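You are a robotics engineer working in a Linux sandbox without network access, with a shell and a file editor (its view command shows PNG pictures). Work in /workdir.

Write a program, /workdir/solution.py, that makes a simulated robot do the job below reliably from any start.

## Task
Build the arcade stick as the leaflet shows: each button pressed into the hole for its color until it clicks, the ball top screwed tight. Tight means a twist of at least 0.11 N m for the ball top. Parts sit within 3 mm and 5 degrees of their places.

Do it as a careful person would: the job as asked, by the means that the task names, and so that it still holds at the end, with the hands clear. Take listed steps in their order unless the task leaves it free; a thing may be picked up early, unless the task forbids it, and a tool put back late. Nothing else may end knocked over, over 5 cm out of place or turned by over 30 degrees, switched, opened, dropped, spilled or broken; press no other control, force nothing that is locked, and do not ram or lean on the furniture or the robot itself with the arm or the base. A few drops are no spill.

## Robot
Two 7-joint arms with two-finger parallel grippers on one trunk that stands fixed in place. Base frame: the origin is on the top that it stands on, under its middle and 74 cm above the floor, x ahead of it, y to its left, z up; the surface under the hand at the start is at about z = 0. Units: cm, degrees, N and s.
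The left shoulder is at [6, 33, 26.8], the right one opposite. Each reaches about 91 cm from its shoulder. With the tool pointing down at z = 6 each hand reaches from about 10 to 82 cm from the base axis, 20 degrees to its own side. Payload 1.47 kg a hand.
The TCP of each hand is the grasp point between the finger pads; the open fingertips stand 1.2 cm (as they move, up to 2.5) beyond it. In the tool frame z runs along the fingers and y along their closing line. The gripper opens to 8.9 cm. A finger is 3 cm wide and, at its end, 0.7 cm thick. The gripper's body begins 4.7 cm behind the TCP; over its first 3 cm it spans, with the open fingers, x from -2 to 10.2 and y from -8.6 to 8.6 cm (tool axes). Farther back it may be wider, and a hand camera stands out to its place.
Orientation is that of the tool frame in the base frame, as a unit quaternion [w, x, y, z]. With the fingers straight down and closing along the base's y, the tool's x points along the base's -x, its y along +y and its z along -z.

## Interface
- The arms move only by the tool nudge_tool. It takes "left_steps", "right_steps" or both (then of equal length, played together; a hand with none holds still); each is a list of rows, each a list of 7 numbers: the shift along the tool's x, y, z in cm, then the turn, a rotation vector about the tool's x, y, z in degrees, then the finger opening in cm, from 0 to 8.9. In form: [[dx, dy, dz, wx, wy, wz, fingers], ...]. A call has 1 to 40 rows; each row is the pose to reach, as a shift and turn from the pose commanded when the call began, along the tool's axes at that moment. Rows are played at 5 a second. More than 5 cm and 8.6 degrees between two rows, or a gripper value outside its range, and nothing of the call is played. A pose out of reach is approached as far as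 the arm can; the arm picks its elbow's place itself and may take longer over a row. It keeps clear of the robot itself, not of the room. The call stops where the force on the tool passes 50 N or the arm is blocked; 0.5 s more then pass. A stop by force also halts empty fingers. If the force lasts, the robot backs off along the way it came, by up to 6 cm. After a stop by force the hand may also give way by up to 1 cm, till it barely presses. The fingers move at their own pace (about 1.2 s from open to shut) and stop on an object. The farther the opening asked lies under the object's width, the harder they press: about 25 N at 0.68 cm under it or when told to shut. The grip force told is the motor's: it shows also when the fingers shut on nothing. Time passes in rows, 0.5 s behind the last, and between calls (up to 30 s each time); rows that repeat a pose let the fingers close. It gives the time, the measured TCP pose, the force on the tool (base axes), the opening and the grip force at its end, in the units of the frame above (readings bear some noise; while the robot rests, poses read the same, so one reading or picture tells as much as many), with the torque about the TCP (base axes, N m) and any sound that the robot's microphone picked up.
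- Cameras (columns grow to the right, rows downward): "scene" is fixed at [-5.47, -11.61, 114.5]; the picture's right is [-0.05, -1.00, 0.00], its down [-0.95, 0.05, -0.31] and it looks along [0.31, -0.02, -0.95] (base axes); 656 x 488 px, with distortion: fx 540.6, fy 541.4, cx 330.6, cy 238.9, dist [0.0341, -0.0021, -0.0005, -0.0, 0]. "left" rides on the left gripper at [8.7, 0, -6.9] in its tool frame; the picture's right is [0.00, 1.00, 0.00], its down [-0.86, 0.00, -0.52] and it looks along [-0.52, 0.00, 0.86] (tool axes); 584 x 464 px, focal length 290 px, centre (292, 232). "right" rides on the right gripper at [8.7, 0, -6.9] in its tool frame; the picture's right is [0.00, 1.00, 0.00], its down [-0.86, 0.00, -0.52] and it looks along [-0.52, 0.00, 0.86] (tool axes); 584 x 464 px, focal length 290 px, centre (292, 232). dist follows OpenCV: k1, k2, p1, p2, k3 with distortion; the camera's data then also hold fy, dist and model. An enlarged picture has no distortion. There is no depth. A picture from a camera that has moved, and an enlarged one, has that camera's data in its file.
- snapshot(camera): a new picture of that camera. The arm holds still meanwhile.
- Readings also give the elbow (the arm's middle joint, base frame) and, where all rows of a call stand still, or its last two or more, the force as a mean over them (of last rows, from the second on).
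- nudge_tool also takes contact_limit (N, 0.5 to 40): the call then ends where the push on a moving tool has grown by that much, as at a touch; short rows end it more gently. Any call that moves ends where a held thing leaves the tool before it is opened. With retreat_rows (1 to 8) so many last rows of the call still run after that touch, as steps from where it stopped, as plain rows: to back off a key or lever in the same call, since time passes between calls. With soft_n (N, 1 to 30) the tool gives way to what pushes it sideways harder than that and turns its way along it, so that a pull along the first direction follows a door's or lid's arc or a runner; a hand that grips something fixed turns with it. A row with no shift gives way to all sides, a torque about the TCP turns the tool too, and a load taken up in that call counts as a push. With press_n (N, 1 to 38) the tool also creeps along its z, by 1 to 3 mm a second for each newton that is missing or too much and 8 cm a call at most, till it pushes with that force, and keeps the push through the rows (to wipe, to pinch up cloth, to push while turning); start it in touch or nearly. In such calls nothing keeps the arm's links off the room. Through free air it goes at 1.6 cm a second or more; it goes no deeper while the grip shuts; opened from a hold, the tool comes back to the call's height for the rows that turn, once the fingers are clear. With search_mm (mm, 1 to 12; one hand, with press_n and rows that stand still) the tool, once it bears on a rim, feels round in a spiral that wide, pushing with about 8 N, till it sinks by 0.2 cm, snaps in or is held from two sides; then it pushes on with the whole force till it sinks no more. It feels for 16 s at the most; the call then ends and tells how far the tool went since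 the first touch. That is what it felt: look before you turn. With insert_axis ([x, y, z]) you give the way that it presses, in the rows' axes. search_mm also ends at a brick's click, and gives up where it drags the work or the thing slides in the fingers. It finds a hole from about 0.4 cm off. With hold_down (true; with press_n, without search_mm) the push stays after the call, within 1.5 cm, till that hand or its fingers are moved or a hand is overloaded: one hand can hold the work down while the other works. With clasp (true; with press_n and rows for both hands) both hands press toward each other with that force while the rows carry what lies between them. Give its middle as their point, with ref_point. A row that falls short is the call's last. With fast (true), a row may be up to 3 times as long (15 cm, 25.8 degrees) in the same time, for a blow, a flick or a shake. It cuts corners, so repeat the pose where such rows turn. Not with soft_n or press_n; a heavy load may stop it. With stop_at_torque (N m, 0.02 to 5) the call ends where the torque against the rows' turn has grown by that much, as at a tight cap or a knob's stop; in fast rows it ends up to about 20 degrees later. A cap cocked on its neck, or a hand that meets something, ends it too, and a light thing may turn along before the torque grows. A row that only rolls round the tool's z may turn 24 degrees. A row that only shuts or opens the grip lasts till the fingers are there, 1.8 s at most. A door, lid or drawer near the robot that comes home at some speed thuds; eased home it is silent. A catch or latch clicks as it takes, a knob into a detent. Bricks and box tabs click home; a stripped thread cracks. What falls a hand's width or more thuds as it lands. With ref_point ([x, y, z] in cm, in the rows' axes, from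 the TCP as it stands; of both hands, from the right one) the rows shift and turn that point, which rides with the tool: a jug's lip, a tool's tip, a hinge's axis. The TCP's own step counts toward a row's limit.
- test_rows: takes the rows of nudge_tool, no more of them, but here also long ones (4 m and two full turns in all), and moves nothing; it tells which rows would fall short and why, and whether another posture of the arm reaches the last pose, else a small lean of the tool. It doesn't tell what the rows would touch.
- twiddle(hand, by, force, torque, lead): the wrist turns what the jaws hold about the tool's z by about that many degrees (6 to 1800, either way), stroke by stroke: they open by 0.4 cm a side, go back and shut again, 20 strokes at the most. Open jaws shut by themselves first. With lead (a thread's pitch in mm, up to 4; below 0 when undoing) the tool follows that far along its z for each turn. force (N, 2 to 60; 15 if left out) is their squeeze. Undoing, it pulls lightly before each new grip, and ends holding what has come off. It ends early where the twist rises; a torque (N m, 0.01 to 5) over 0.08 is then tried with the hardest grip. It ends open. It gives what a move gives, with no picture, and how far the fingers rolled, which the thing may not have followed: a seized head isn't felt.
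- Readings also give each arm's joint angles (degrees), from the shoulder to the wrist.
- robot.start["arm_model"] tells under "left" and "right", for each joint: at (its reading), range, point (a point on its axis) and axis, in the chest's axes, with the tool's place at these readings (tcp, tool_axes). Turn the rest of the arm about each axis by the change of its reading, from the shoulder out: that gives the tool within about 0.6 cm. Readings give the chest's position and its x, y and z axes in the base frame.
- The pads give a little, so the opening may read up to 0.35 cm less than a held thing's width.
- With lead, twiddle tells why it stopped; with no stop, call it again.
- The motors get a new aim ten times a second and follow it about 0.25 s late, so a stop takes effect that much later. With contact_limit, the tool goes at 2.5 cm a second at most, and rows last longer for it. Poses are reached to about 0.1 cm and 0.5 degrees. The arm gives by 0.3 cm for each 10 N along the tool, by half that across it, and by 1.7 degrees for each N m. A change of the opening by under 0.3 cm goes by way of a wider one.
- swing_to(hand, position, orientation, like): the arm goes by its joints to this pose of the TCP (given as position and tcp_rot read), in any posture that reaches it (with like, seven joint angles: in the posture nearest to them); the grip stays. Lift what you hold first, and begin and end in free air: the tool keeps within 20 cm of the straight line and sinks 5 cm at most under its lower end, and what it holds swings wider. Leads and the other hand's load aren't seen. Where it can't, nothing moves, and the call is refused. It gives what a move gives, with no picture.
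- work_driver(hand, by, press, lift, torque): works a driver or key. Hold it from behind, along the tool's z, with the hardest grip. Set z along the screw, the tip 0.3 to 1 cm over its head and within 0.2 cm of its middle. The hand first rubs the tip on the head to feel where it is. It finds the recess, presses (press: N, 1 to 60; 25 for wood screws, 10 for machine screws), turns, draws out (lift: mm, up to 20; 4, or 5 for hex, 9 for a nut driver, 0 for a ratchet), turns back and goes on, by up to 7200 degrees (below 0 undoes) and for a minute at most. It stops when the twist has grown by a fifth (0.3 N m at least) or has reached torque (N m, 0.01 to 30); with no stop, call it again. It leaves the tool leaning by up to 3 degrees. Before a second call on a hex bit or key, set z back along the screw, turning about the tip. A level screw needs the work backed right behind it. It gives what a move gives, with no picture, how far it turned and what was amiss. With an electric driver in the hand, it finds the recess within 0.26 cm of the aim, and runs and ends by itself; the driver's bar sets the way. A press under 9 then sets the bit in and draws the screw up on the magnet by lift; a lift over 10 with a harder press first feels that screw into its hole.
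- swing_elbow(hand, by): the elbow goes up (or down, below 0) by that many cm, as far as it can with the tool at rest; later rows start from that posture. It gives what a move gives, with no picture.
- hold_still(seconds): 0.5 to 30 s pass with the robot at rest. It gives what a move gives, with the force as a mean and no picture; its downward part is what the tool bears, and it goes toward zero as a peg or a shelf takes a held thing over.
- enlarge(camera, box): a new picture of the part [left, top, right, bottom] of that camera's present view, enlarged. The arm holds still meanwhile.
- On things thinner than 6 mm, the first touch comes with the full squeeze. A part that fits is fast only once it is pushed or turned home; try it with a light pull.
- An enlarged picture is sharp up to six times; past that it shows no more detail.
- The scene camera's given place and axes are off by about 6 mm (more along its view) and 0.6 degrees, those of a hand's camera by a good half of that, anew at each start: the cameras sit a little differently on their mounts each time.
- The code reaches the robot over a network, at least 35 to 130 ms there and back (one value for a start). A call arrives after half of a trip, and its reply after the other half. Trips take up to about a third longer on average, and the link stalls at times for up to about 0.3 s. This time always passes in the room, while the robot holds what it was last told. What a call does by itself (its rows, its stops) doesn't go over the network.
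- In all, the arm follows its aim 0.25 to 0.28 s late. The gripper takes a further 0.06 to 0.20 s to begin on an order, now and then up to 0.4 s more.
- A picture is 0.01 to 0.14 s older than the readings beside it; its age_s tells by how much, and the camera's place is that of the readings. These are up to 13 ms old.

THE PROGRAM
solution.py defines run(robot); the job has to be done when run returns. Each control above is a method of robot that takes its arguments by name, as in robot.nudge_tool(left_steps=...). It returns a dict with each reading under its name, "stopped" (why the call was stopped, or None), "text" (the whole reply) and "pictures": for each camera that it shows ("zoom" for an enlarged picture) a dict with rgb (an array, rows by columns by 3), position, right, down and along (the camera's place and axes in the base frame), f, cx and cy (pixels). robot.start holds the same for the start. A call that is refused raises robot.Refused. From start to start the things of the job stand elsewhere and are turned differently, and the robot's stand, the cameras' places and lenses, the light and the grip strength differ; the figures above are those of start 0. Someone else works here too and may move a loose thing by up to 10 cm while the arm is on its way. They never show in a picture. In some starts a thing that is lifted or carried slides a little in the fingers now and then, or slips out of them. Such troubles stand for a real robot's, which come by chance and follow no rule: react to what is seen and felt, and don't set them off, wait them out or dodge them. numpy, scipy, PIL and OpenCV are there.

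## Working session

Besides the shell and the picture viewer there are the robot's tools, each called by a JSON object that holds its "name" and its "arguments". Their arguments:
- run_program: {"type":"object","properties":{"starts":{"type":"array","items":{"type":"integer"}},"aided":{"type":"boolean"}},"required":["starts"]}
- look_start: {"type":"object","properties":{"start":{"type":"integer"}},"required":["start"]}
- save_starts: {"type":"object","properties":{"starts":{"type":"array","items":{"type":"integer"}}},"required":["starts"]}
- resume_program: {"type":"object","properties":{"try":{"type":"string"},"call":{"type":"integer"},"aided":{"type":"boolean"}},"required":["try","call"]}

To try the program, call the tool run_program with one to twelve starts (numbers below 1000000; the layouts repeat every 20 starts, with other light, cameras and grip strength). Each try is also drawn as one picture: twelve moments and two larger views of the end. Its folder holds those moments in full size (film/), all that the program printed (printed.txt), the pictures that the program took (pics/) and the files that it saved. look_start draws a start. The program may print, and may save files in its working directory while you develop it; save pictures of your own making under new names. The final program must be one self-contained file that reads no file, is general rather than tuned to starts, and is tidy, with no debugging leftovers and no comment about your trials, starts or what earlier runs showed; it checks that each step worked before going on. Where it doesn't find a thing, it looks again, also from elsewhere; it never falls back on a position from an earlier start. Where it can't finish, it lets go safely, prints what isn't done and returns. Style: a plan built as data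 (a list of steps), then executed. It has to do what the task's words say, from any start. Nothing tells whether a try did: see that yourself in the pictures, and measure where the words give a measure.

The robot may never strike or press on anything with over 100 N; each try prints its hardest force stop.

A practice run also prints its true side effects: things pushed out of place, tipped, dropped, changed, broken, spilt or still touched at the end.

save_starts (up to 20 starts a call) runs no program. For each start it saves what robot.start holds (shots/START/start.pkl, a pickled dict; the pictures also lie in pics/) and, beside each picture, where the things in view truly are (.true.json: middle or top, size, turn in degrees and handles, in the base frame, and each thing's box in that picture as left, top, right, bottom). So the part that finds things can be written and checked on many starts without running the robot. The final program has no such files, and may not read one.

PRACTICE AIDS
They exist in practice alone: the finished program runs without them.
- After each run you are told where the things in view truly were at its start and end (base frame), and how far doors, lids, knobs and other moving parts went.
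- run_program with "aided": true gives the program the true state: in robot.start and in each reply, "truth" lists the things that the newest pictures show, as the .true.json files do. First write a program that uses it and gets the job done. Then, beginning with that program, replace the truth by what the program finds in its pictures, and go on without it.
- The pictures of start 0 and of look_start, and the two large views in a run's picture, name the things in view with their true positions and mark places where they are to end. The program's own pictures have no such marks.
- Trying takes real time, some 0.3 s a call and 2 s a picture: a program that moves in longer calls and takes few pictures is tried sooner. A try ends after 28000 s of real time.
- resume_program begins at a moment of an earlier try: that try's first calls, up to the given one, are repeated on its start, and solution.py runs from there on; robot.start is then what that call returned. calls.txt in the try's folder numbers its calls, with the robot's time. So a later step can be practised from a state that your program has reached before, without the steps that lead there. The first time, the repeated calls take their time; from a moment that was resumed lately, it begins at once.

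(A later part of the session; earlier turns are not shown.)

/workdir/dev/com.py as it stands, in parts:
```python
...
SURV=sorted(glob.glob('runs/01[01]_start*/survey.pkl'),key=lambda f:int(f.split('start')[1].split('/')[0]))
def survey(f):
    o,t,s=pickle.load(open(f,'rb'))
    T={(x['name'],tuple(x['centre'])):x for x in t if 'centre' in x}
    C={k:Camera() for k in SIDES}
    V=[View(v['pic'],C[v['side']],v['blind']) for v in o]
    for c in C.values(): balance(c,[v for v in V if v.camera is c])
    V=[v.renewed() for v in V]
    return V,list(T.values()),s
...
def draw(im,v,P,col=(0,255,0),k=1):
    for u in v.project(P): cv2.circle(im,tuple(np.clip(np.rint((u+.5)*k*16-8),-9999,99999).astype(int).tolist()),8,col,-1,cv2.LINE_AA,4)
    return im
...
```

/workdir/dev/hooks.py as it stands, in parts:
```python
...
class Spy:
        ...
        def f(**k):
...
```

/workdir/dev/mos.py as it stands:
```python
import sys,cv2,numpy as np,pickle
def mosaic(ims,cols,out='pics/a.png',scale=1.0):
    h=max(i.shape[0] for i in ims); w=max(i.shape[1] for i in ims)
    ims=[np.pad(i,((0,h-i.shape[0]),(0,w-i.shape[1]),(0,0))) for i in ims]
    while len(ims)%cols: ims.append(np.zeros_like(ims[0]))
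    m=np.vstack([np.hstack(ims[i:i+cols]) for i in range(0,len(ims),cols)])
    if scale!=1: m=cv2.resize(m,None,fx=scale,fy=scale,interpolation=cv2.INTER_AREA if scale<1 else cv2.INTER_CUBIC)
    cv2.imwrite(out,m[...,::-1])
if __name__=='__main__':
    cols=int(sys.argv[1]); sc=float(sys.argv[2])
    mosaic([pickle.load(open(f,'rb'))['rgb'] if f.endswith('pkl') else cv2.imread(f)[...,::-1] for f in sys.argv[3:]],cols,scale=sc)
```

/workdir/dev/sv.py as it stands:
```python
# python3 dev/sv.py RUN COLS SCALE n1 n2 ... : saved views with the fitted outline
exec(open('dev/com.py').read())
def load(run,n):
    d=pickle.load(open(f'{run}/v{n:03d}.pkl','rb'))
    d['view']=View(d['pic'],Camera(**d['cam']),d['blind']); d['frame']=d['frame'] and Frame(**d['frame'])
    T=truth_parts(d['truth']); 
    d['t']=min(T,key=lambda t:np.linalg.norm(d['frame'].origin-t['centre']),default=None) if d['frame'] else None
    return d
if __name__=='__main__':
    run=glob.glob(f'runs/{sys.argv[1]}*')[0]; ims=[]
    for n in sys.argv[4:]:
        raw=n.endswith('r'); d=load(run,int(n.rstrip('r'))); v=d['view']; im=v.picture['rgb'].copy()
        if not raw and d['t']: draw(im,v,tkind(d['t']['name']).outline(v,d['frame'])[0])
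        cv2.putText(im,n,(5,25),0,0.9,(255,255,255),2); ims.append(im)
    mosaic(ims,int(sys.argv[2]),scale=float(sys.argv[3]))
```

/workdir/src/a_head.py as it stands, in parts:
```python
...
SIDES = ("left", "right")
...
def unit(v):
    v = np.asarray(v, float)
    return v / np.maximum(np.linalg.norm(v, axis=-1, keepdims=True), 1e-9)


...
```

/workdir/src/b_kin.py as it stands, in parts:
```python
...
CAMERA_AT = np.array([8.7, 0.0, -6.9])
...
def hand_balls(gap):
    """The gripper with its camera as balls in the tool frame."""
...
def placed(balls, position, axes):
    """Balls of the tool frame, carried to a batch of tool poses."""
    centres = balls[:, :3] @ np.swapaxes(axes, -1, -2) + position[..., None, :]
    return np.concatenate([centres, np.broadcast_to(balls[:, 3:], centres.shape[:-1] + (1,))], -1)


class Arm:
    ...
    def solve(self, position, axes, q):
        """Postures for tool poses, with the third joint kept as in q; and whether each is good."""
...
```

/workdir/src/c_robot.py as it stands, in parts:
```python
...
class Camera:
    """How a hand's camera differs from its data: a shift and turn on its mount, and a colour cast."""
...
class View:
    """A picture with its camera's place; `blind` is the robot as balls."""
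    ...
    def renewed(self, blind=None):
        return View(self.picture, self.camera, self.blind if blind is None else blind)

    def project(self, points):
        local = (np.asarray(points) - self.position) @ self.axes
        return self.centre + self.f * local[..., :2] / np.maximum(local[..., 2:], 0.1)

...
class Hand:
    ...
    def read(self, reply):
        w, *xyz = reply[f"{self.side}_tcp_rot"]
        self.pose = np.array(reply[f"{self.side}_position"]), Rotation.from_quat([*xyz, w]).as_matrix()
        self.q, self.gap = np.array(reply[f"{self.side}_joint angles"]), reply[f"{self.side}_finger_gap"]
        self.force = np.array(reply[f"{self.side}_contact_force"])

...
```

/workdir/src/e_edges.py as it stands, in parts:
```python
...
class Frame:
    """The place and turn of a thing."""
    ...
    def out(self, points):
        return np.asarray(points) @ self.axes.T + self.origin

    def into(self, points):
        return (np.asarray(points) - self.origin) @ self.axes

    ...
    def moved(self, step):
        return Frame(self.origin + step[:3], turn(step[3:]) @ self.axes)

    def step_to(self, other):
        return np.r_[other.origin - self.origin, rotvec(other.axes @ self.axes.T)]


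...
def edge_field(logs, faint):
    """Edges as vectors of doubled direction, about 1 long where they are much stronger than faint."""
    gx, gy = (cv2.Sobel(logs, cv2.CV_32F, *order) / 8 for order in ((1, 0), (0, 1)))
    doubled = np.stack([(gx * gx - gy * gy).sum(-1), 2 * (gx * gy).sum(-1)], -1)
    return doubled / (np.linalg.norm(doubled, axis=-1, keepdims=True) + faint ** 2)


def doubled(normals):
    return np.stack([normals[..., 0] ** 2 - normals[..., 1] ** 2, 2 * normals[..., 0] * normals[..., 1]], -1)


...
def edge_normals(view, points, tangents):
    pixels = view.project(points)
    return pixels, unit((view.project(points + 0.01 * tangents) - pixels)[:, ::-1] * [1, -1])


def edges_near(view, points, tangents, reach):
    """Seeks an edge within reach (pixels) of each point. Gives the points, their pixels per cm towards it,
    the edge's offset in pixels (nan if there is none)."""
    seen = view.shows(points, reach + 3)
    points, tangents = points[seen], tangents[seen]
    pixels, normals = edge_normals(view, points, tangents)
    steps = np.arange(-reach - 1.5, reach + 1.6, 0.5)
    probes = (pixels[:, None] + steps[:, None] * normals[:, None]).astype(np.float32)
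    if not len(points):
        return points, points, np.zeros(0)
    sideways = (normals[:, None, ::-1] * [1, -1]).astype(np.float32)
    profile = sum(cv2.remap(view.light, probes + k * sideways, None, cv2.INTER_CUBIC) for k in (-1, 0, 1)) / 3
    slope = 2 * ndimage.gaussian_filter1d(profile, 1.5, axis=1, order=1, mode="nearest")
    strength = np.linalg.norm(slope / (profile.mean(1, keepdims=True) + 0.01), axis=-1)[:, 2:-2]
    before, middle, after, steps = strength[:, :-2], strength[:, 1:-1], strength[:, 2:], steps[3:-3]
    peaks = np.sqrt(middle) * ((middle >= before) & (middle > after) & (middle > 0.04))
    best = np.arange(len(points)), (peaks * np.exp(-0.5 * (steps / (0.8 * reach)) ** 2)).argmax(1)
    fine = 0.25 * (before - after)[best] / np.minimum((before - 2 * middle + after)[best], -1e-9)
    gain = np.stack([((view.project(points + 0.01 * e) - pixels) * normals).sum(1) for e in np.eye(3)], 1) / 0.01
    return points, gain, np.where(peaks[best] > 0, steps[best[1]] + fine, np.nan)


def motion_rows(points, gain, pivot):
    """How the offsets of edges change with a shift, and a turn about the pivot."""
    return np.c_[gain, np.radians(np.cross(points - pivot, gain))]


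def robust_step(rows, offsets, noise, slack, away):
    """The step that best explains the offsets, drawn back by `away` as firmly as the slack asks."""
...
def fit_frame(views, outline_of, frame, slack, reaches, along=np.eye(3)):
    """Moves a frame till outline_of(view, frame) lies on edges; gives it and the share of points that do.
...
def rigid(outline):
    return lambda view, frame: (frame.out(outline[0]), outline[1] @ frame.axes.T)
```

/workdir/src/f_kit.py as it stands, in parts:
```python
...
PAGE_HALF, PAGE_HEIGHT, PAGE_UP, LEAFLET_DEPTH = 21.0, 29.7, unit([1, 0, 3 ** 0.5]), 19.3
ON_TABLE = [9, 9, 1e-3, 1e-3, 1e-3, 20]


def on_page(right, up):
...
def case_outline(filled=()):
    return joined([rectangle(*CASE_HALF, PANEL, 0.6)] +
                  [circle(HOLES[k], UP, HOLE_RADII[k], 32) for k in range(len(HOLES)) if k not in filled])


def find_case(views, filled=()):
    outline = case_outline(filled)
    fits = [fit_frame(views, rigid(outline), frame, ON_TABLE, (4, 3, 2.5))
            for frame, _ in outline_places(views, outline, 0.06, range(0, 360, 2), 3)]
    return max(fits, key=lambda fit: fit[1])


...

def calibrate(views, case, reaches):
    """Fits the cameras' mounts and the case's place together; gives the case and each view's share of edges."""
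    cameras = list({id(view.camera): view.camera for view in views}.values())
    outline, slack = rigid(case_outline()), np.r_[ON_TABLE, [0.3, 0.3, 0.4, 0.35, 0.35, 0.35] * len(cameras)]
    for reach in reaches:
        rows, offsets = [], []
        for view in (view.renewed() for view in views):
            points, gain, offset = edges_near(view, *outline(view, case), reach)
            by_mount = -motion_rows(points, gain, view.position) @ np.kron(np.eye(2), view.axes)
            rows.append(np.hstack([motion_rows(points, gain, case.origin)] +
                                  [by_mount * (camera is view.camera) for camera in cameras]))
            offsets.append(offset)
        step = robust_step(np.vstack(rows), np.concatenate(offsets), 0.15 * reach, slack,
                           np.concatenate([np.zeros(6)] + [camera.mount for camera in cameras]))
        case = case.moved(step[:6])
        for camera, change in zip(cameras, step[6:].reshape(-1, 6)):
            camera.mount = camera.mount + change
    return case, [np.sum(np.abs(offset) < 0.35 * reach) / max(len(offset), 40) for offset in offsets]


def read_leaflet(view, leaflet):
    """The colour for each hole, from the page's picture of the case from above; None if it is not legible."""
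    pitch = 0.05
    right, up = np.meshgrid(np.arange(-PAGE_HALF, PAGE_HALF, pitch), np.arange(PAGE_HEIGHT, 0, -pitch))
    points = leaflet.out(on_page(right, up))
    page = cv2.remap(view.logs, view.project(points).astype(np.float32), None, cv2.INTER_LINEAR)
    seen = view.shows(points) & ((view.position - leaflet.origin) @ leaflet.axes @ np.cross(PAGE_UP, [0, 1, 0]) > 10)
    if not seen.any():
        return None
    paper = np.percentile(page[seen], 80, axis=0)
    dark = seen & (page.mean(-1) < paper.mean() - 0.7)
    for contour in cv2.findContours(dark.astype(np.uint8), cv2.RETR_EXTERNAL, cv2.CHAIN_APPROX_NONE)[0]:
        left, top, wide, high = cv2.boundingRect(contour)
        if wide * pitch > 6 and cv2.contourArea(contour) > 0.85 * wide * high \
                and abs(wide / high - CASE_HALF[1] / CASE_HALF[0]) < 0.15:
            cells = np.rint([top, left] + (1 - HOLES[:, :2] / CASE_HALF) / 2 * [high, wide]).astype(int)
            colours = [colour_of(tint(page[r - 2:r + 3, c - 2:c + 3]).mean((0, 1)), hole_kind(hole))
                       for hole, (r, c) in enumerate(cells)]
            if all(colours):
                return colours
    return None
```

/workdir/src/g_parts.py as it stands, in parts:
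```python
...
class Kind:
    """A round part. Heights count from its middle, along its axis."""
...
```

View /workdir/pics/a.png

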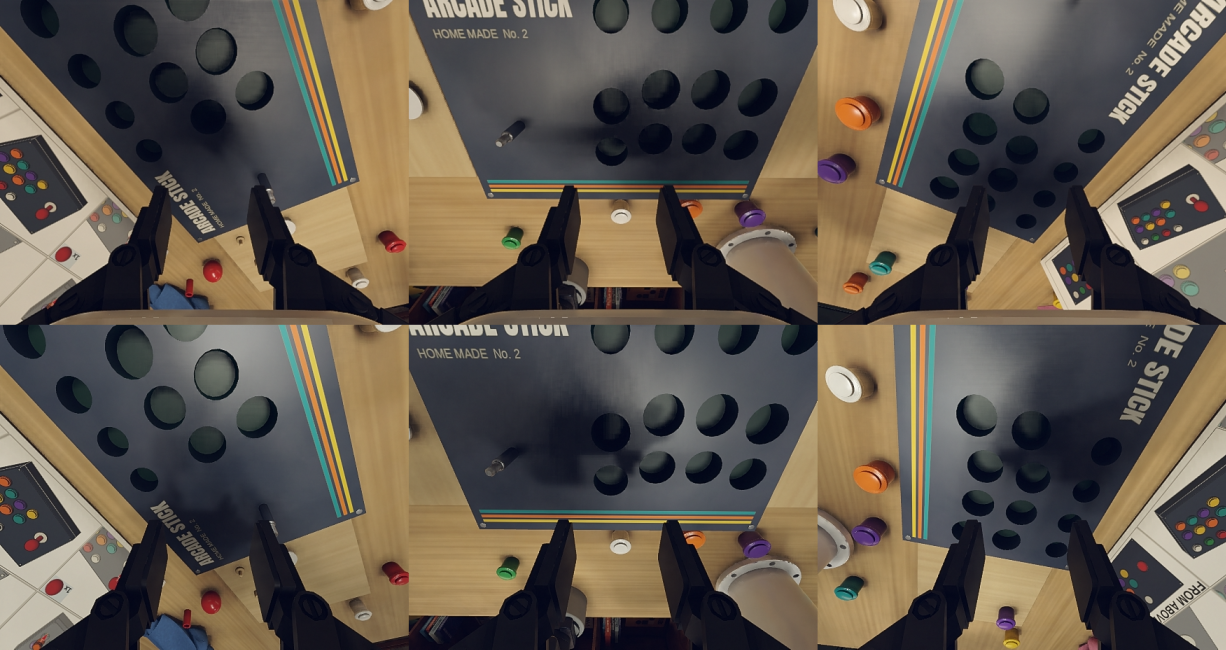

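```bash
cd /workdir && cat >> dev/com.py <<'EOF'
def pic(f):
    d=json.load(open(f[:-4]+'.json')); d={k:(np.array(v) if isinstance(v,list) else v) for k,v in d.items()}
    d['rgb']=cv2.imread(f)[...,::-1].copy(); return d
def own_blind(p,gap=8.9):
    ax=np.column_stack([p['right'],p['down'],p['along']]) @ np.array([[0,1,0],[-0.8564,0,-0.5162],[-0.5162,0,0.8564]])
    return placed(hand_balls(gap),p['position']-ax@CAMERA_AT,ax)
def run_views(run,n=14):
    fs=[f for f in sorted(glob.glob(run+'/pics/*.png'),key=lambda f:int(f.split('/')[-1].split('_')[0])) if '/000_' not in f][:n]
    C={k:Camera() for k in SIDES}
    return [View(pic(f),C[f.split('_')[-1][:-4]],own_blind(pic(f),8.9 if i<8 else 4.9)) for i,f in enumerate(fs)],C
EOF
cat > dev/t6.py <<'EOF'
exec(open('dev/com.py').read())
V,C=run_views(glob.glob(f'runs/{sys.argv[1]}*')[0])
c=find_case(V[:8])[0]; print(c.origin)
c,s=calibrate(V[:8],c,(6,5,4,3,2,2)); print(c.origin,np.array(s),C['left'].mount,C['right'].mount)
c,s=calibrate(V,c,(8,5,3,2,2)); print(c.origin,np.array(s),C['left'].mount,C['right'].mount)
c,s=calibrate(V,c,(12,10,8,8,5,3,2,2)); print(c.origin,np.array(s),C['left'].mount,C['right'].mount)
ims=[draw(cv2.resize(v.picture['rgb'],None,fx=1.5,fy=1.5),v.renewed(),c.out(case_outline()[0]),k=1.5) for v in V[11:13]+V[1:3]]
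mosaic(ims,2)
EOF
python3 dev/t6.py 013
```

```text
[ 31.71 -10.01  -0.  ]
[31.6  -9.91 -0.  ] [0.98 0.32 0.37 0.22 1.   0.99 0.99 0.95] [-0.63  0.26  0.    0.37  0.54  0.43] [-0.41  0.28 -0.57  0.4  -0.05  0.31]
[31.54 -9.94  0.  ] [0.99 0.99 1.   0.69 0.93 0.99 0.96 0.97 0.99 0.92 0.95 0.32 0.34 0.35] [-0.26 -0.18  0.69  0.47 -0.09 -0.27] [-0.33  0.15 -0.45  0.27 -0.12  0.21]
[31.54 -9.94  0.  ] [0.99 0.99 1.   0.68 0.92 0.99 0.96 0.97 0.99 0.91 0.94 0.32 0.36 0.38] [-0.25 -0.19  0.69  0.46 -0.09 -0.27] [-0.33  0.15 -0.45  0.27 -0.12  0.21]
```

View /workdir/pics/a.png

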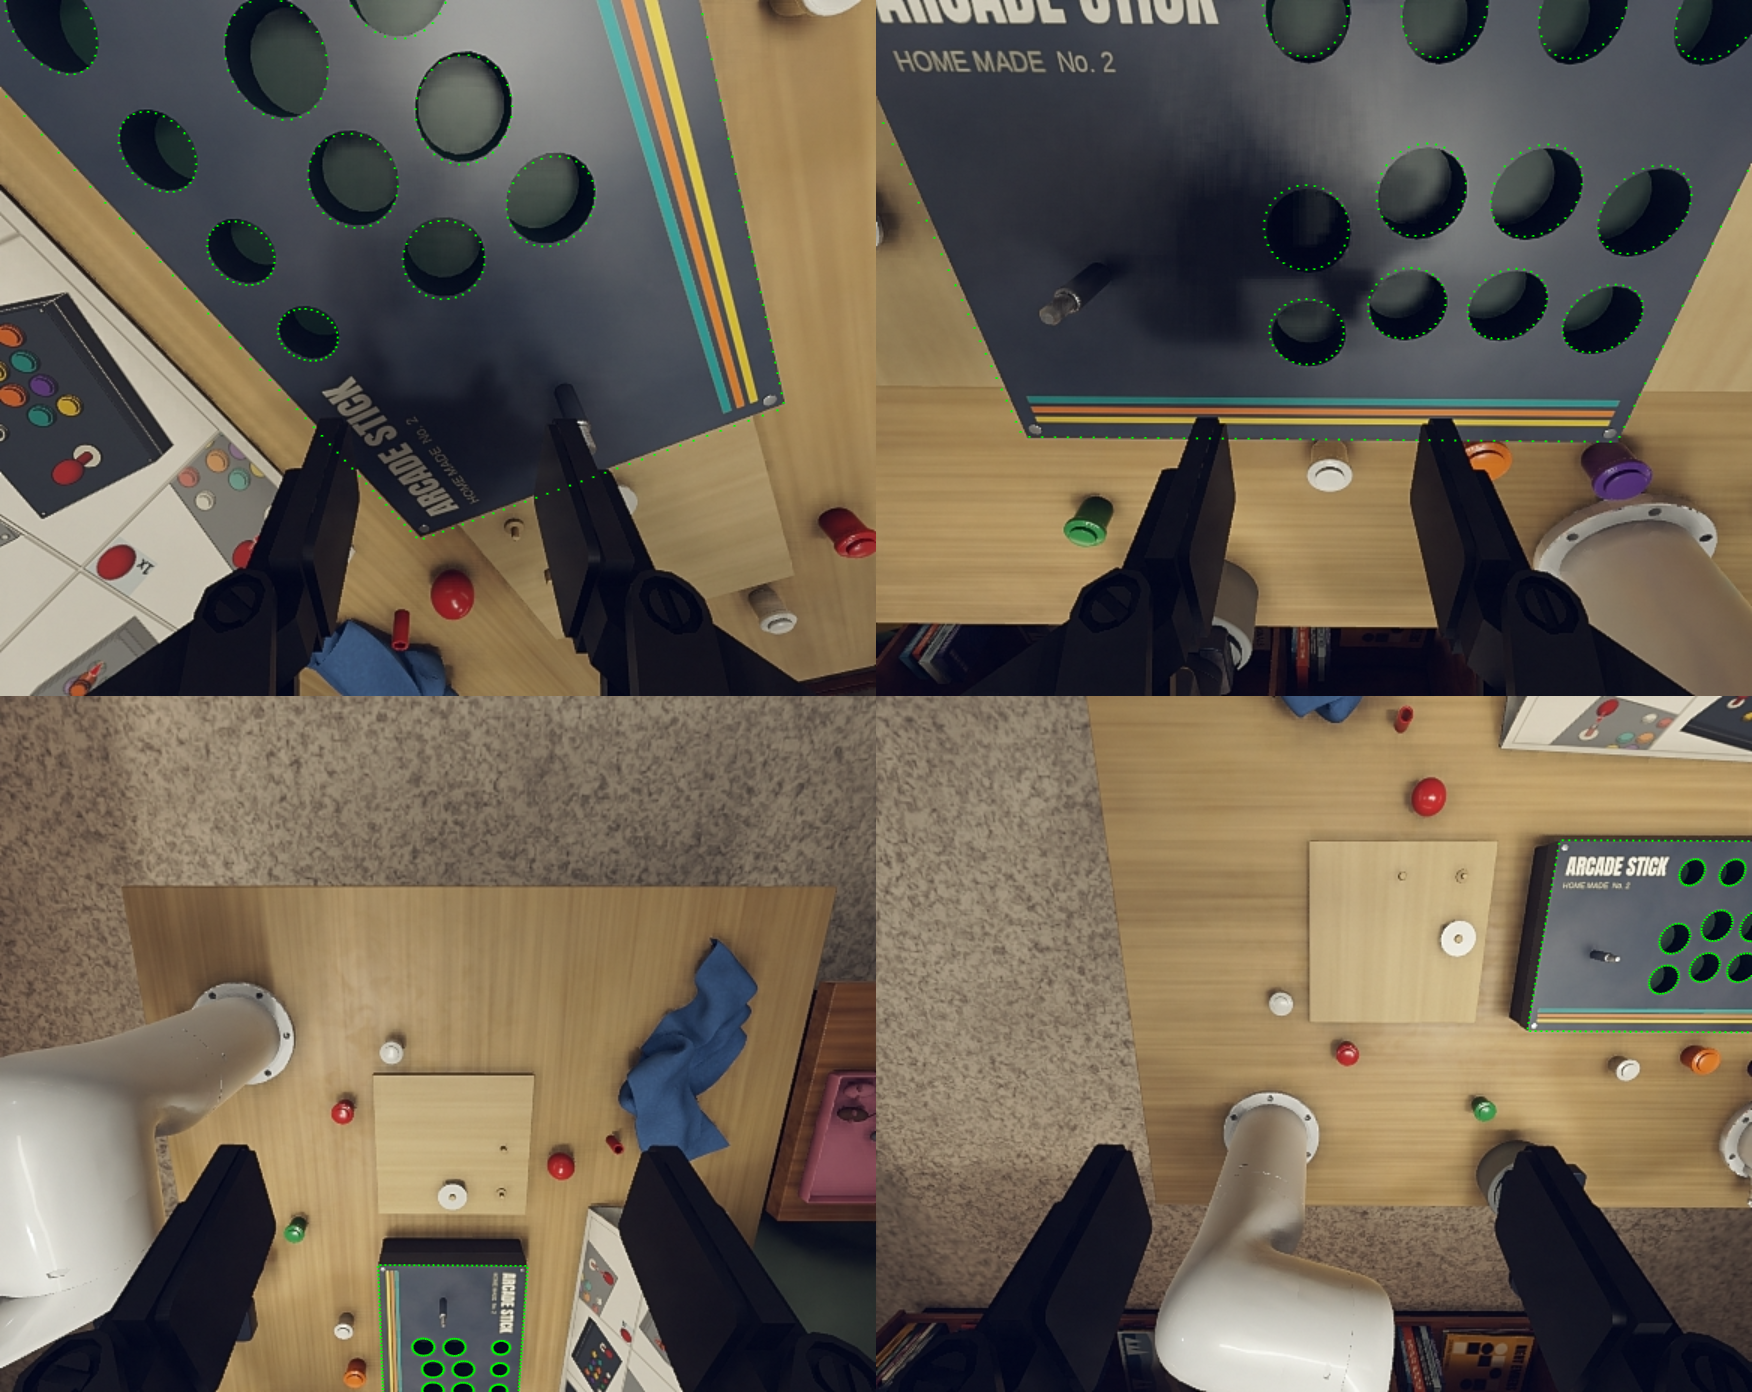

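```bash
cd /workdir && cat > dev/t7.py <<'EOF'
exec(open('dev/com.py').read())
V,C=run_views(glob.glob(f'runs/{sys.argv[1]}*')[0])
case=Frame(np.array([float(sys.argv[2]),float(sys.argv[3]),0]),np.eye(3))
def free(v,withf):
    cam=Camera(); p=dict(v.picture); f0=p['f']; w=View(p,cam,v.blind)
    for reach in (12,10,8,6,4,3,2,2,2):
        w=View(p,cam,v.blind); P,g,o=edges_near(w,*rigid(case_outline())(w,case),reach)
        rows=-motion_rows(P,g,w.position)@np.kron(np.eye(2),w.axes)
        # focal
        d=((P-w.position)@w.axes); rad=np.c_[d[:,:2],0*d[:,2]]@w.axes.T
        rows=np.c_[rows,(rad*g).sum(1)/100]
        s=robust_step(rows,o,0.15*reach,[3]*6+[3 if withf else 1e-4],np.zeros(7))
        cam.mount=cam.mount+s[:6]; p['f']*=1+s[6]/100
    r=o-rows@s
    return cam.mount,100*(p['f']/f0-1),np.mean(np.abs(r)<0.7),len(r),np.nanmedian(np.abs(r)),(w.position-v.position)
for v in V:
    a=free(v,False); b=free(v,True)
    print('L' if v.camera is C['left'] else 'R',v.position,a[0],'%.2f %d %.2f'%a[2:5],'|',b[0],'f%.2f %.2f %d %.2f'%b[1:5], 'age',v.picture['age_s'])
EOF
python3 dev/t7.py 013 31.5 -10
```

```text
L [27.1  13.96 52.  ] [-0.38 -0.2   0.46  0.34  0.05 -0.1 ] 1.00 538 0.07 | [-0.45 -0.    0.92  0.56  0.18 -0.07] f-1.18 1.00 538 0.07 age 0.133
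L [30.   45.99 52.01] [-0.91 -0.09 -2.77  1.98  0.07 -0.48] nan 0 nan | [-0.84  0.05 -2.51  2.24  0.05 -0.41] f-1.04 nan 0 nan age 0.132
L [35.93 26.96 51.94] [-0.15 -0.29  0.35  0.26 -0.33 -0.23] 1.00 310 0.06 | [-0.15 -0.33  0.23  0.21 -0.31 -0.23] f0.30 1.00 311 0.06 age 0.117
L [21.88  4.02 51.95] [ 1.21  1.   -1.61  0.17 -0.84 -0.41] 0.81 83 0.04 | [ 1.19  1.09 -1.31  0.28 -0.83 -0.4 ] f-0.63 0.81 83 0.04 age 0.116
R [ 27.1  -13.9   52.06] [-0.49 -0.04 -0.52  0.17 -0.02  0.22] 1.00 538 0.07 | [-0.51 -0.07 -0.71  0.14 -0.    0.23] f0.44 1.00 538 0.07 age 0.134
R [ 30.11 -45.84  52.04] [-0.23 -0.01 -0.47  0.19 -0.22  0.14] 0.99 538 0.08 | [-0.24  0.18  0.5   0.4  -0.22  0.14] f-1.93 0.99 538 0.08 age 0.142
R [ 36.02 -26.85  51.98] [-3.66  0.08 -1.36 -0.2   3.82  1.34] 0.87 538 0.23 | [-3.61  0.35 -0.27  0.13  3.85  1.32] f-2.40 0.87 538 0.22 age 0.137
R [21.98 -3.86 52.06] [-0.42  0.28 -0.38  0.29  0.1   0.09] 0.99 528 0.06 | [-0.57  0.   -1.19 -0.02  0.31  0.14] f1.92 1.00 528 0.06 age 0.143
R [ 29.19 -14.04  21.79] [-0.28  0.08 -0.47  0.25 -0.22  0.11] 1.00 374 0.11 | [-0.28  0.09 -0.43  0.29 -0.22  0.12] f-0.23 0.99 374 0.10 age 0.126
R [36.49 -9.86 21.81] [-0.25  0.15 -0.39  0.19 -0.07  0.09] 0.95 413 0.15 | [-0.26  0.1  -0.6   0.   -0.04  0.08] f1.25 0.97 414 0.12 age 0.122
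R [29.39 -5.61 21.9 ] [-0.39  0.18 -0.44  0.3  -0.19  0.07] 1.00 444 0.08 | [-0.39  0.19 -0.39  0.34 -0.18  0.07] f-0.28 1.00 444 0.08 age 0.127
L [ 29.05 -14.19  21.68] [-0.25 -0.15  0.6   0.35 -0.15 -0.12] 1.00 361 0.09 | [-0.25 -0.15  0.6   0.35 -0.15 -0.12] f0.00 1.00 361 0.09 age 0.109
L [36.42 -9.93 21.72] [-0.26 -0.24  0.55  0.44 -0.18 -0.23] 0.99 399 0.10 | [-0.25 -0.25  0.49  0.37 -0.19 -0.24] f0.37 0.99 400 0.09 age 0.141
L [30.27 -5.24 21.74] [-0.15 -0.19  0.57  0.43 -0.16 -0.21] 1.00 414 0.08 | [-0.15 -0.17  0.62  0.47 -0.15 -0.22] f-0.30 1.00 413 0.08 age 0.12
numpy/_core/fromnumeric.py:3860: RuntimeWarning: Mean of empty slice.
  return _methods._mean(a, axis=axis, dtype=dtype,
numpy/_core/_methods.py:144: RuntimeWarning: invalid value encountered in scalar divide
  ret = ret.dtype.type(ret / rcount)
numpy/lib/_nanfunctions_impl.py:1214: RuntimeWarning: Mean of empty slice
  return np.nanmean(a, axis, out=out, keepdims=keepdims)
```

```bash
cd /workdir && python3 - <<'EOF'
exec(open('dev/sv.py').read().split("if __name__")[0])
d=load('runs/013_start10',52); print({t['name']:t['size'] for t in load('runs/013_start10',1)['truth'] if 'size' in t})
ims=[]
for n in (52,22,73,134):
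    d=load('runs/013_start10',n); v=d['view']; c=v.project(d['frame'].origin).astype(int)
    im=v.picture['rgb']; im=np.pad(im,((200,200),(200,200),(0,0)))[c[1]+30:c[1]+370,c[0]+30:c[0]+370]
    im=(255*(im/im.max())**0.7).astype(np.uint8)
    ims.append(cv2.resize(im,None,fx=2.2,fy=2.2,interpolation=cv2.INTER_CUBIC))
mosaic(ims,2)
EOF
```

```text
{'arcade stick case': [28.0, 19.0, 9.3], 'dust washer': [3.8, 3.6, 0.2], 'shaft cover': [1.4, 1.3, 2.6], 'ball top': [3.5, 3.5, 3.3], 'big teal button': [3.4, 3.4, 2.8], 'big orange button': [3.4, 3.4, 2.8], 'big yellow button': [3.4, 3.4, 2.8], 'big purple button': [3.4, 3.4, 2.8], 'small white button': [2.8, 2.8, 2.8], 'small red button': [2.8, 2.8, 2.8], 'small green button': [2.8, 2.8, 2.8]}
```

View /workdir/pics/a.png

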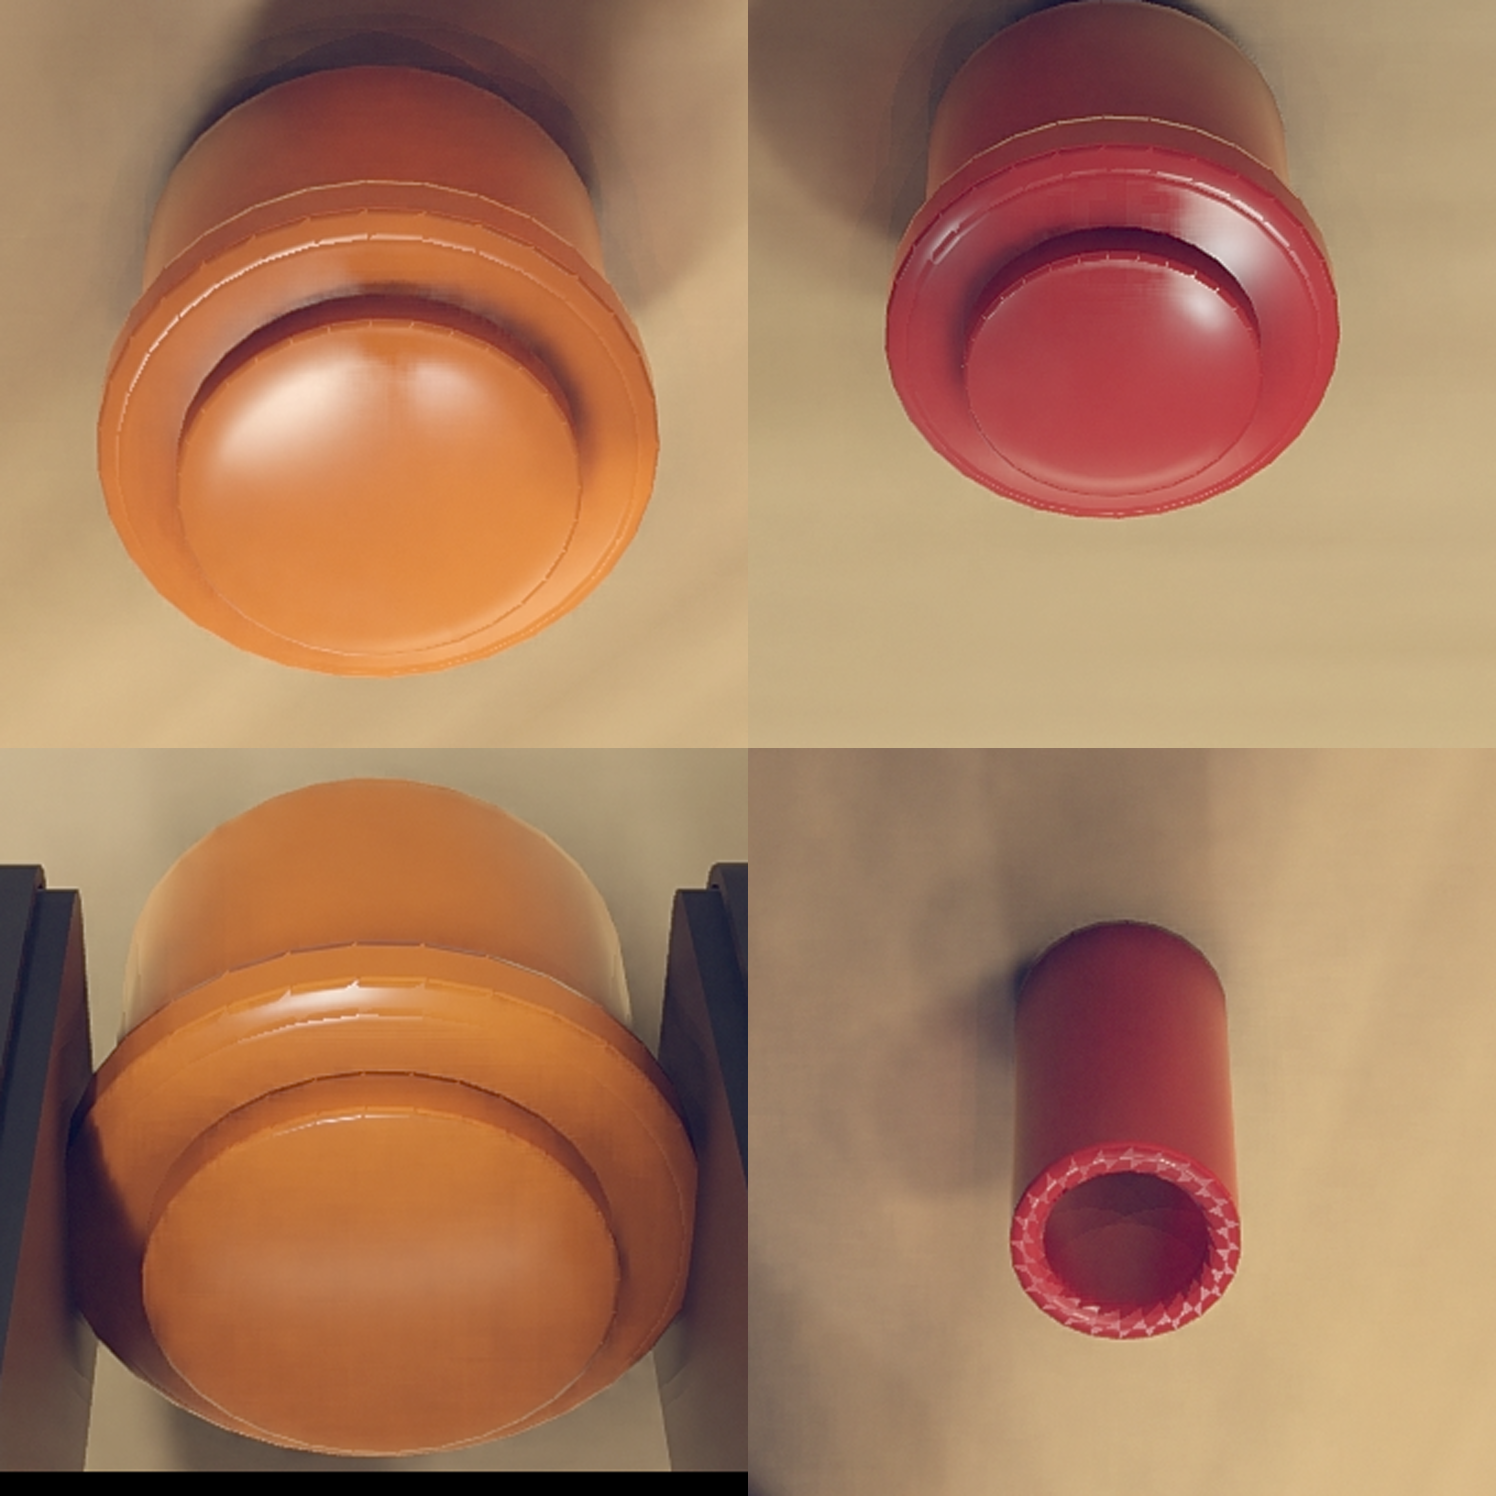

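```bash
cd /workdir && python3 - <<'EOF'
import re
p='src/e_edges.py'; s=open(p).read()
s=s.replace('''def edges_near(view''','''def best_shifts(view, outline_of, frames, roam):
    """Each frame, shifted across the view by up to roam (cm) to where its outline meets most edges, with its score."""
    scale = view.scale(frames[0].origin)
    shrink = min(18 / scale, 1.0)
    small = cv2.resize(view.logs, None, fx=shrink, fy=shrink, interpolation=cv2.INTER_AREA)
    pad = int(roam * scale * shrink) + 1
    edges = np.pad(cv2.GaussianBlur(edge_field(small, 0.05), (0, 0), 1.0), ((pad, pad), (pad, pad), (0, 0)))
    windows = np.lib.stride_tricks.sliding_window_view(edges, (2 * pad + 1, 2 * pad + 1), (0, 1))
    found = []
    for frame in frames:
        pixels, normals = edge_normals(view, *outline_of(view, frame))
        inside = view.inside(pixels, 2 / shrink)
        columns, rows = np.rint((pixels[inside] + 0.5) * shrink - 0.5).astype(int).T
        score = np.tensordot(doubled(normals[inside]).astype(np.float32), windows[rows, columns], 2)
        row, column = np.unravel_index(score.argmax(), score.shape)
        shift = view.axes[:, :2] @ [column - pad, row - pad] / (shrink * scale)
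        found.append((score.max() / (len(pixels) + 20), frame.moved(np.r_[shift, 0, 0, 0])))
    return sorted(found, key=lambda item: -item[0])


def edges_near(view''')
open(p,'w').write(s)
p='src/f_kit.py'; s=open(p).read()
a=s.index('def calibrate'); b=s.index('def read_leaflet')
s=s[:a]+'''def calibrate(views, case):
    """Fits the cameras' mounts and the case's place together; gives the case and the views that agree with it."""
    cameras = list({id(view.camera): view.camera for view in views}.values())
    outline, used = rigid(case_outline()), []
    firm = np.diag(np.r_[ON_TABLE, MOUNT_SLACK * len(cameras)] ** -2.0)
    pull = -firm @ np.concatenate([np.zeros(6)] + [camera.mount for camera in cameras])
    for view in (view.renewed() for view in views):
        seen, share = fit_frame([view], outline, best_shifts(view, outline, [case], 1.5)[0][1], [1] * 6, (5, 4, 3, 2, 2))
        points, gain, _ = edges_near(view, *outline(view, seen), 2)
        if share > 0.85 and len(points) > 150:
            by_case = motion_rows(points, gain, case.origin)
            by_mount = -motion_rows(points, gain, view.position) @ np.kron(np.eye(2), view.axes)
            rows = np.hstack([by_case] + [by_mount * (camera is view.camera) for camera in cameras])
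            weighted = np.linalg.solve(np.eye(len(rows)) + by_mount * POSE_NOISE ** 2 @ by_mount.T, rows).T
            firm, pull = firm + weighted @ rows, pull + weighted @ by_case @ case.step_to(seen)
            used.append(view)
    step = np.linalg.solve(firm, pull)
    for camera, change in zip(cameras, step[6:].reshape(-1, 6)):
        camera.mount = camera.mount + change
    return case.moved(step[:6]), used


'''+s[b:]
s=s.replace("ON_TABLE = [9, 9, 1e-3, 1e-3, 1e-3, 20]\n","ON_TABLE = [9, 9, 1e-3, 1e-3, 1e-3, 20]\nMOUNT_SLACK, POSE_NOISE = [0.3, 0.3, 0.4, 0.35, 0.35, 0.35], np.array([0.04, 0.04, 0.04, 0.08, 0.08, 0.08])\n")
open(p,'w').write(s)
EOF
cat > dev/t6.py <<'EOF'
exec(open('dev/com.py').read())
V,C=run_views(glob.glob(f'runs/{sys.argv[1]}*')[0])
c=find_case(V[:8])[0]; print(c.origin)
for W in (V[:8],V[:8],V,V):
    t=time.time(); c,s=calibrate(W,c); print(c.origin,len(s),C['left'].mount,C['right'].mount,time.time()-t)
for f in SURV:
    V,T,_=survey(f); c=find_case(V)[0]; out=''
    for i in range(2):
        c,s=calibrate(V,c); out+=f"{c.origin[:2]-[t for t in T if 'case' in t['name']][0]['centre'][:2]} {len(s)}/{len(V)} {V[0].camera.mount} {V[-1].camera.mount} | "
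    print(out)
EOF
python3 dev/t6.py 013
```

```text
[ 31.71 -10.01  -0.  ]
[31.52 -9.95 -0.  ] 7 [-0.27 -0.26  0.54  0.37 -0.09 -0.2 ] [-0.32  0.07 -0.49  0.18 -0.11  0.09] 0.2835509777069092
[31.52 -9.95 -0.  ] 7 [-0.27 -0.25  0.54  0.38 -0.09 -0.2 ] [-0.31  0.08 -0.49  0.19 -0.11  0.09] 0.32036471366882324
[31.5  -9.98 -0.  ] 13 [-0.23 -0.2   0.57  0.41 -0.12 -0.21] [-0.31  0.13 -0.45  0.24 -0.13  0.08] 0.5072534084320068
[31.5  -9.98 -0.  ] 13 [-0.23 -0.2   0.57  0.41 -0.13 -0.21] [-0.31  0.13 -0.45  0.24 -0.13  0.08] 0.4825754165649414
[-0.06  0.09] 6/8 [ 0.1  -0.11 -0.09  0.15  0.1  -0.17] [-0.15  0.11 -0.26  0.19 -0.15 -0.16] | [-0.06  0.09] 6/8 [ 0.09 -0.1  -0.1   0.15  0.11 -0.17] [-0.15  0.12 -0.26  0.19 -0.16 -0.16] | 
[-0.03 -0.01] 6/8 [-0.1   0.03 -0.5   0.07 -0.14 -0.11] [-0.21 -0.04  0.02 -0.13 -0.26 -0.21] | [-0.03 -0.01] 6/8 [-0.09  0.04 -0.5   0.07 -0.14 -0.11] [-0.2  -0.04  0.01 -0.14 -0.27 -0.21] | 
[-0.03  0.08] 7/8 [ 0.19 -0.02 -0.59  0.14  0.47 -0.13] [ 0.37  0.09 -0.22  0.27  0.12 -0.03] | [-0.03  0.08] 7/8 [ 0.18 -0.01 -0.6   0.15  0.47 -0.12] [ 0.37  0.1  -0.22  0.28  0.12 -0.02] | 
[ 0.04 -0.02] 6/8 [-0.13  0.48 -0.31  0.07  0.12 -0.08] [-0.05 -0.09  0.06 -0.   -0.15  0.12] | [ 0.04 -0.02] 6/8 [-0.14  0.48 -0.31  0.07  0.13 -0.08] [-0.05 -0.09  0.06 -0.   -0.15  0.12] | 
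[0.07 0.01] 8/8 [ 0.13  0.13  0.09 -0.12 -0.1   0.12] [-0.   -0.14 -0.08  0.13  0.37 -0.34] | [0.07 0.01] 8/8 [ 0.13  0.12  0.09 -0.13 -0.1   0.12] [-0.01 -0.14 -0.08  0.13  0.37 -0.34] | 
[0.04 0.01] 8/8 [ 0.28 -0.5   0.36  0.03  0.37  0.05] [-0.17  0.22 -0.18  0.26 -0.07  0.08] | [0.04 0.01] 8/8 [ 0.28 -0.5   0.36  0.03  0.38  0.05] [-0.17  0.23 -0.18  0.27 -0.07  0.08] | 
[-0.09 -0.03] 7/8 [ 0.14 -0.05  0.1  -0.35  0.17  0.01] [ 0.46 -0.11  0.33 -0.16 -0.14 -0.21] | [-0.09 -0.03] 7/8 [ 0.14 -0.06  0.1  -0.36  0.17  0.01] [ 0.46 -0.12  0.34 -0.17 -0.14 -0.22] | 
[-0.1   0.08] 5/8 [ 0.26  0.01 -0.29  0.23 -0.07  0.14] [-0.1  -0.12  0.65  0.02  0.27  0.07] | [-0.1   0.08] 5/8 [ 0.26  0.02 -0.29  0.24 -0.07  0.14] [-0.1  -0.12  0.65  0.02  0.28  0.07] | 
[0.08 0.08] 5/8 [ 0.15  0.16 -0.57  0.03 -0.16  0.03] [ 0.05  0.22 -0.19 -0.12  0.2   0.03] | [0.08 0.08] 5/8 [ 0.15  0.16 -0.58  0.04 -0.16  0.04] [ 0.04  0.21 -0.19 -0.12  0.2   0.03] | 
[0.05 0.01] 8/8 [ 0.17  0.33  0.22 -0.27 -0.    0.01] [-0.1   0.06 -0.63  0.08 -0.04  0.28] | [0.05 0.01] 8/8 [ 0.17  0.33  0.22 -0.28 -0.    0.01] [-0.1   0.07 -0.63  0.08 -0.04  0.28] | 
[-0.1  0. ] 5/8 [-0.06 -0.08 -0.17  0.02 -0.04  0.48] [ 0.06  0.06 -0.4   0.21 -0.03 -0.02] | [-0.1  0. ] 5/8 [-0.06 -0.07 -0.17  0.03 -0.04  0.48] [ 0.06  0.07 -0.4   0.21 -0.03 -0.02] | 
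[-0.04  0.03] 7/8 [-0.06 -0.45  0.17 -0.23  0.08 -0.01] [-0.57 -0.33 -0.71  0.4   0.19 -0.28] | [-0.04  0.05] 7/8 [ 0.01 -0.54  0.14 -0.34  0.   -0.01] [-0.57 -0.31 -0.72  0.42  0.19 -0.27] | 
```

```bash
cd /workdir && cat > dev/prof.py <<'EOF'
exec(open('dev/sv.py').read().split("if __name__")[0])
M={True:np.array([-0.23,-0.2,0.57,0.41,-0.13,-0.21]),False:np.array([-0.31,0.13,-0.45,0.24,-0.13,0.08])}
D=[]
for n in range(1,144):
    d=load('runs/013_start10',n)
    if d['t'] and d['t']['tilt']<=0 and np.linalg.norm(d['frame'].origin-d['t']['centre'])<1.3 and d['tag'] in('examine','again','load') and not (d['tag']!='load' and d['t']['centre'][2]>4):
        d['view']=View(d['pic'],Camera(M[d['cam']['mount'][2]>0],d['cam']['cast']),d['blind'] if d['tag']!='load' else np.zeros((0,4))); d['n']=n; D.append(d)
def mk(r):
    return Kind('x',((-1.4,r[1][0],r[0][1]),(r[1][0],r[2][0],r[1][1]),(r[2][0],r[3][0],r[3][1]),(r[3][0],r[5][0],r[5][1])),tuple(map(tuple,r)),1.4,3,0,())
for name,dr in (('big',0),('small',0.3)):
    S=[d for d in D if d['t']['name'].startswith(name)]
    r=np.array([(-1.4,1.45),(0.6,1.68),(0.82,1.68),(0.95,1.56),(0.95,1.21),(1.2,1.2)])-[0,dr]
    F=[Frame(np.array(d['t']['centre'],float),np.eye(3)) for d in S]
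    F=[best_shifts(d['view'],mk(r).outline,[f],0.5)[0][1] for d,f in zip(S,F)]
    for reach in (0.1,0.08,0.06,0.05,0.04,0.04,0.04):
        K=mk(r); rows=[];offs=[];ids=[]
        for i,(d,f) in enumerate(zip(S,F)):
            v=d['view']; P,g,o=edges_near(v,*K.outline(v,f),max(reach*v.scale(f.origin),2.5))
            L=f.into(P); zr=np.c_[L[:,2],np.hypot(L[:,0],L[:,1])]; dd=np.linalg.norm(zr[:,None]-r,axis=2); k=dd.argmin(1); ok=dd.min(1)<1e-4
            R=np.zeros((len(P),12+3*len(S))); rad=unit(L*[1,1,0])
            R[np.arange(len(P)),2*k]=g[:,2]*ok; R[np.arange(len(P)),np.where(ok,2*k+1,1)]=(g*rad).sum(1)
            R[:,12+3*i:15+3*i]=g; rows.append(R); offs.append(o); ids.append(np.where(ok,k,6))
        rows=np.vstack(rows);offs=np.concatenate(offs);ids=np.concatenate(ids)
        away=np.r_[np.zeros(12),np.concatenate([f.origin-d['t']['centre'] for d,f in zip(S,F)])]
        s=robust_step(rows,offs,0.6,np.r_[1e-4,[0.1]*11,[0.2,0.2,0.04]*len(S)],away)
        r=r+s[:12].reshape(-1,2); F=[f.moved(np.r_[x,0,0,0]) for f,x in zip(F,s[12:].reshape(-1,3))]
    res=offs-rows@s
    print(name,len(S),np.round(r,3).tolist(),[round(np.mean(np.abs(res[ids==k])<1.5),2) for k in range(7)])
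    for d,f in zip(S,F): print(d['n'],d['tag'],f.origin-d['t']['centre'],end=';')
    print()
    if name=='big': mosaic([draw(cv2.resize(d['view'].picture['rgb'],None,fx=1.5,fy=1.5),d['view'],K.outline(d['view'],f)[0],k=1.5) for d,f in list(zip(S,F))[3:11:2]],2)
EOF
python3 dev/prof.py
```

```text
big 35 [[-1.4, 1.475], [0.471, 1.689], [0.784, 1.69], [0.911, 1.578], [0.887, 1.208], [1.18, 1.202]] [np.float64(0.47), np.float64(0.94), np.float64(0.87), np.float64(0.73), np.float64(0.86), np.float64(0.81), np.float64(0.8)]
43 examine [ 0.02  0.18 -0.01];44 again [0.05 0.26 0.02];45 examine [ 0.02  0.16 -0.  ];46 again [0.01 0.27 0.03];47 load [0.1  0.31 0.05];48 examine [ 0.01  0.14 -0.01];49 again [-0.01  0.12  0.  ];50 load [0.03 0.21 0.01];51 load [0.05 0.11 0.02];52 examine [ 0.06  0.17 -0.04];53 again [ 0.15  0.17 -0.01];54 load [ 0.05 -0.   -0.01];65 examine [ 0.17 -0.11 -0.01];66 again [ 0.16 -0.03  0.  ];67 load [-0.09  0.11  0.06];68 examine [-0.01  0.11 -0.  ];69 again [-0.04  0.08  0.01];70 load [ 0.14 -0.01  0.03];87 examine [ 0.05  0.01 -0.02];88 again [ 0.    0.07 -0.02];89 load [0.06 0.03 0.  ];94 examine [ 0.05  0.01 -0.  ];95 again [ 0.03  0.04 -0.01];96 load [-0.04  0.15  0.06];97 load [-0.01  0.2   0.05];103 load [-0.02  0.04 -0.01];104 examine [-0.03 -0.02 -0.02];105 again [-0.08  0.09  0.01];106 load [0.03 0.27 0.05];107 examine [ 0.12  0.18 -0.03];108 again [ 0.04  0.11 -0.01];109 load [0.01 0.   0.03];112 examine [ 0.05 -0.    0.01];113 again [-0.03  0.02  0.  ];114 load [ 0.07 -0.06  0.03];
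small 13 [[-1.4, 1.189], [0.318, 1.395], [0.639, 1.403], [0.783, 1.292], [0.738, 0.911], [1.024, 0.918]] [np.float64(0.96), np.float64(0.9), np.float64(0.9), np.float64(0.77), np.float64(nan), np.float64(0.84), np.float64(0.83)]
1 examine [-0.14 -0.14  0.02];2 again [-0.23 -0.14  0.04];3 load [0.15 0.09 0.03];5 examine [-0.14  0.14 -0.02];12 examine [-0.16 -0.14 -0.  ];16 examine [-0.06 -0.18  0.  ];22 examine [-0.17 -0.06  0.02];26 examine [-0.09 -0.04 -0.01];27 again [-0.1  -0.1  -0.01];29 examine [-0.12  0.04 -0.01];30 again [-0.1  0.1 -0. ];31 load [ 0.2  -0.06  0.05];34 examine [-0.08 -0.16 -0.01];
numpy/_core/fromnumeric.py:3860: RuntimeWarning: Mean of empty slice.
  return _methods._mean(a, axis=axis, dtype=dtype,
numpy/_core/_methods.py:144: RuntimeWarning: invalid value encountered in scalar divide
  ret = ret.dtype.type(ret / rcount)
```

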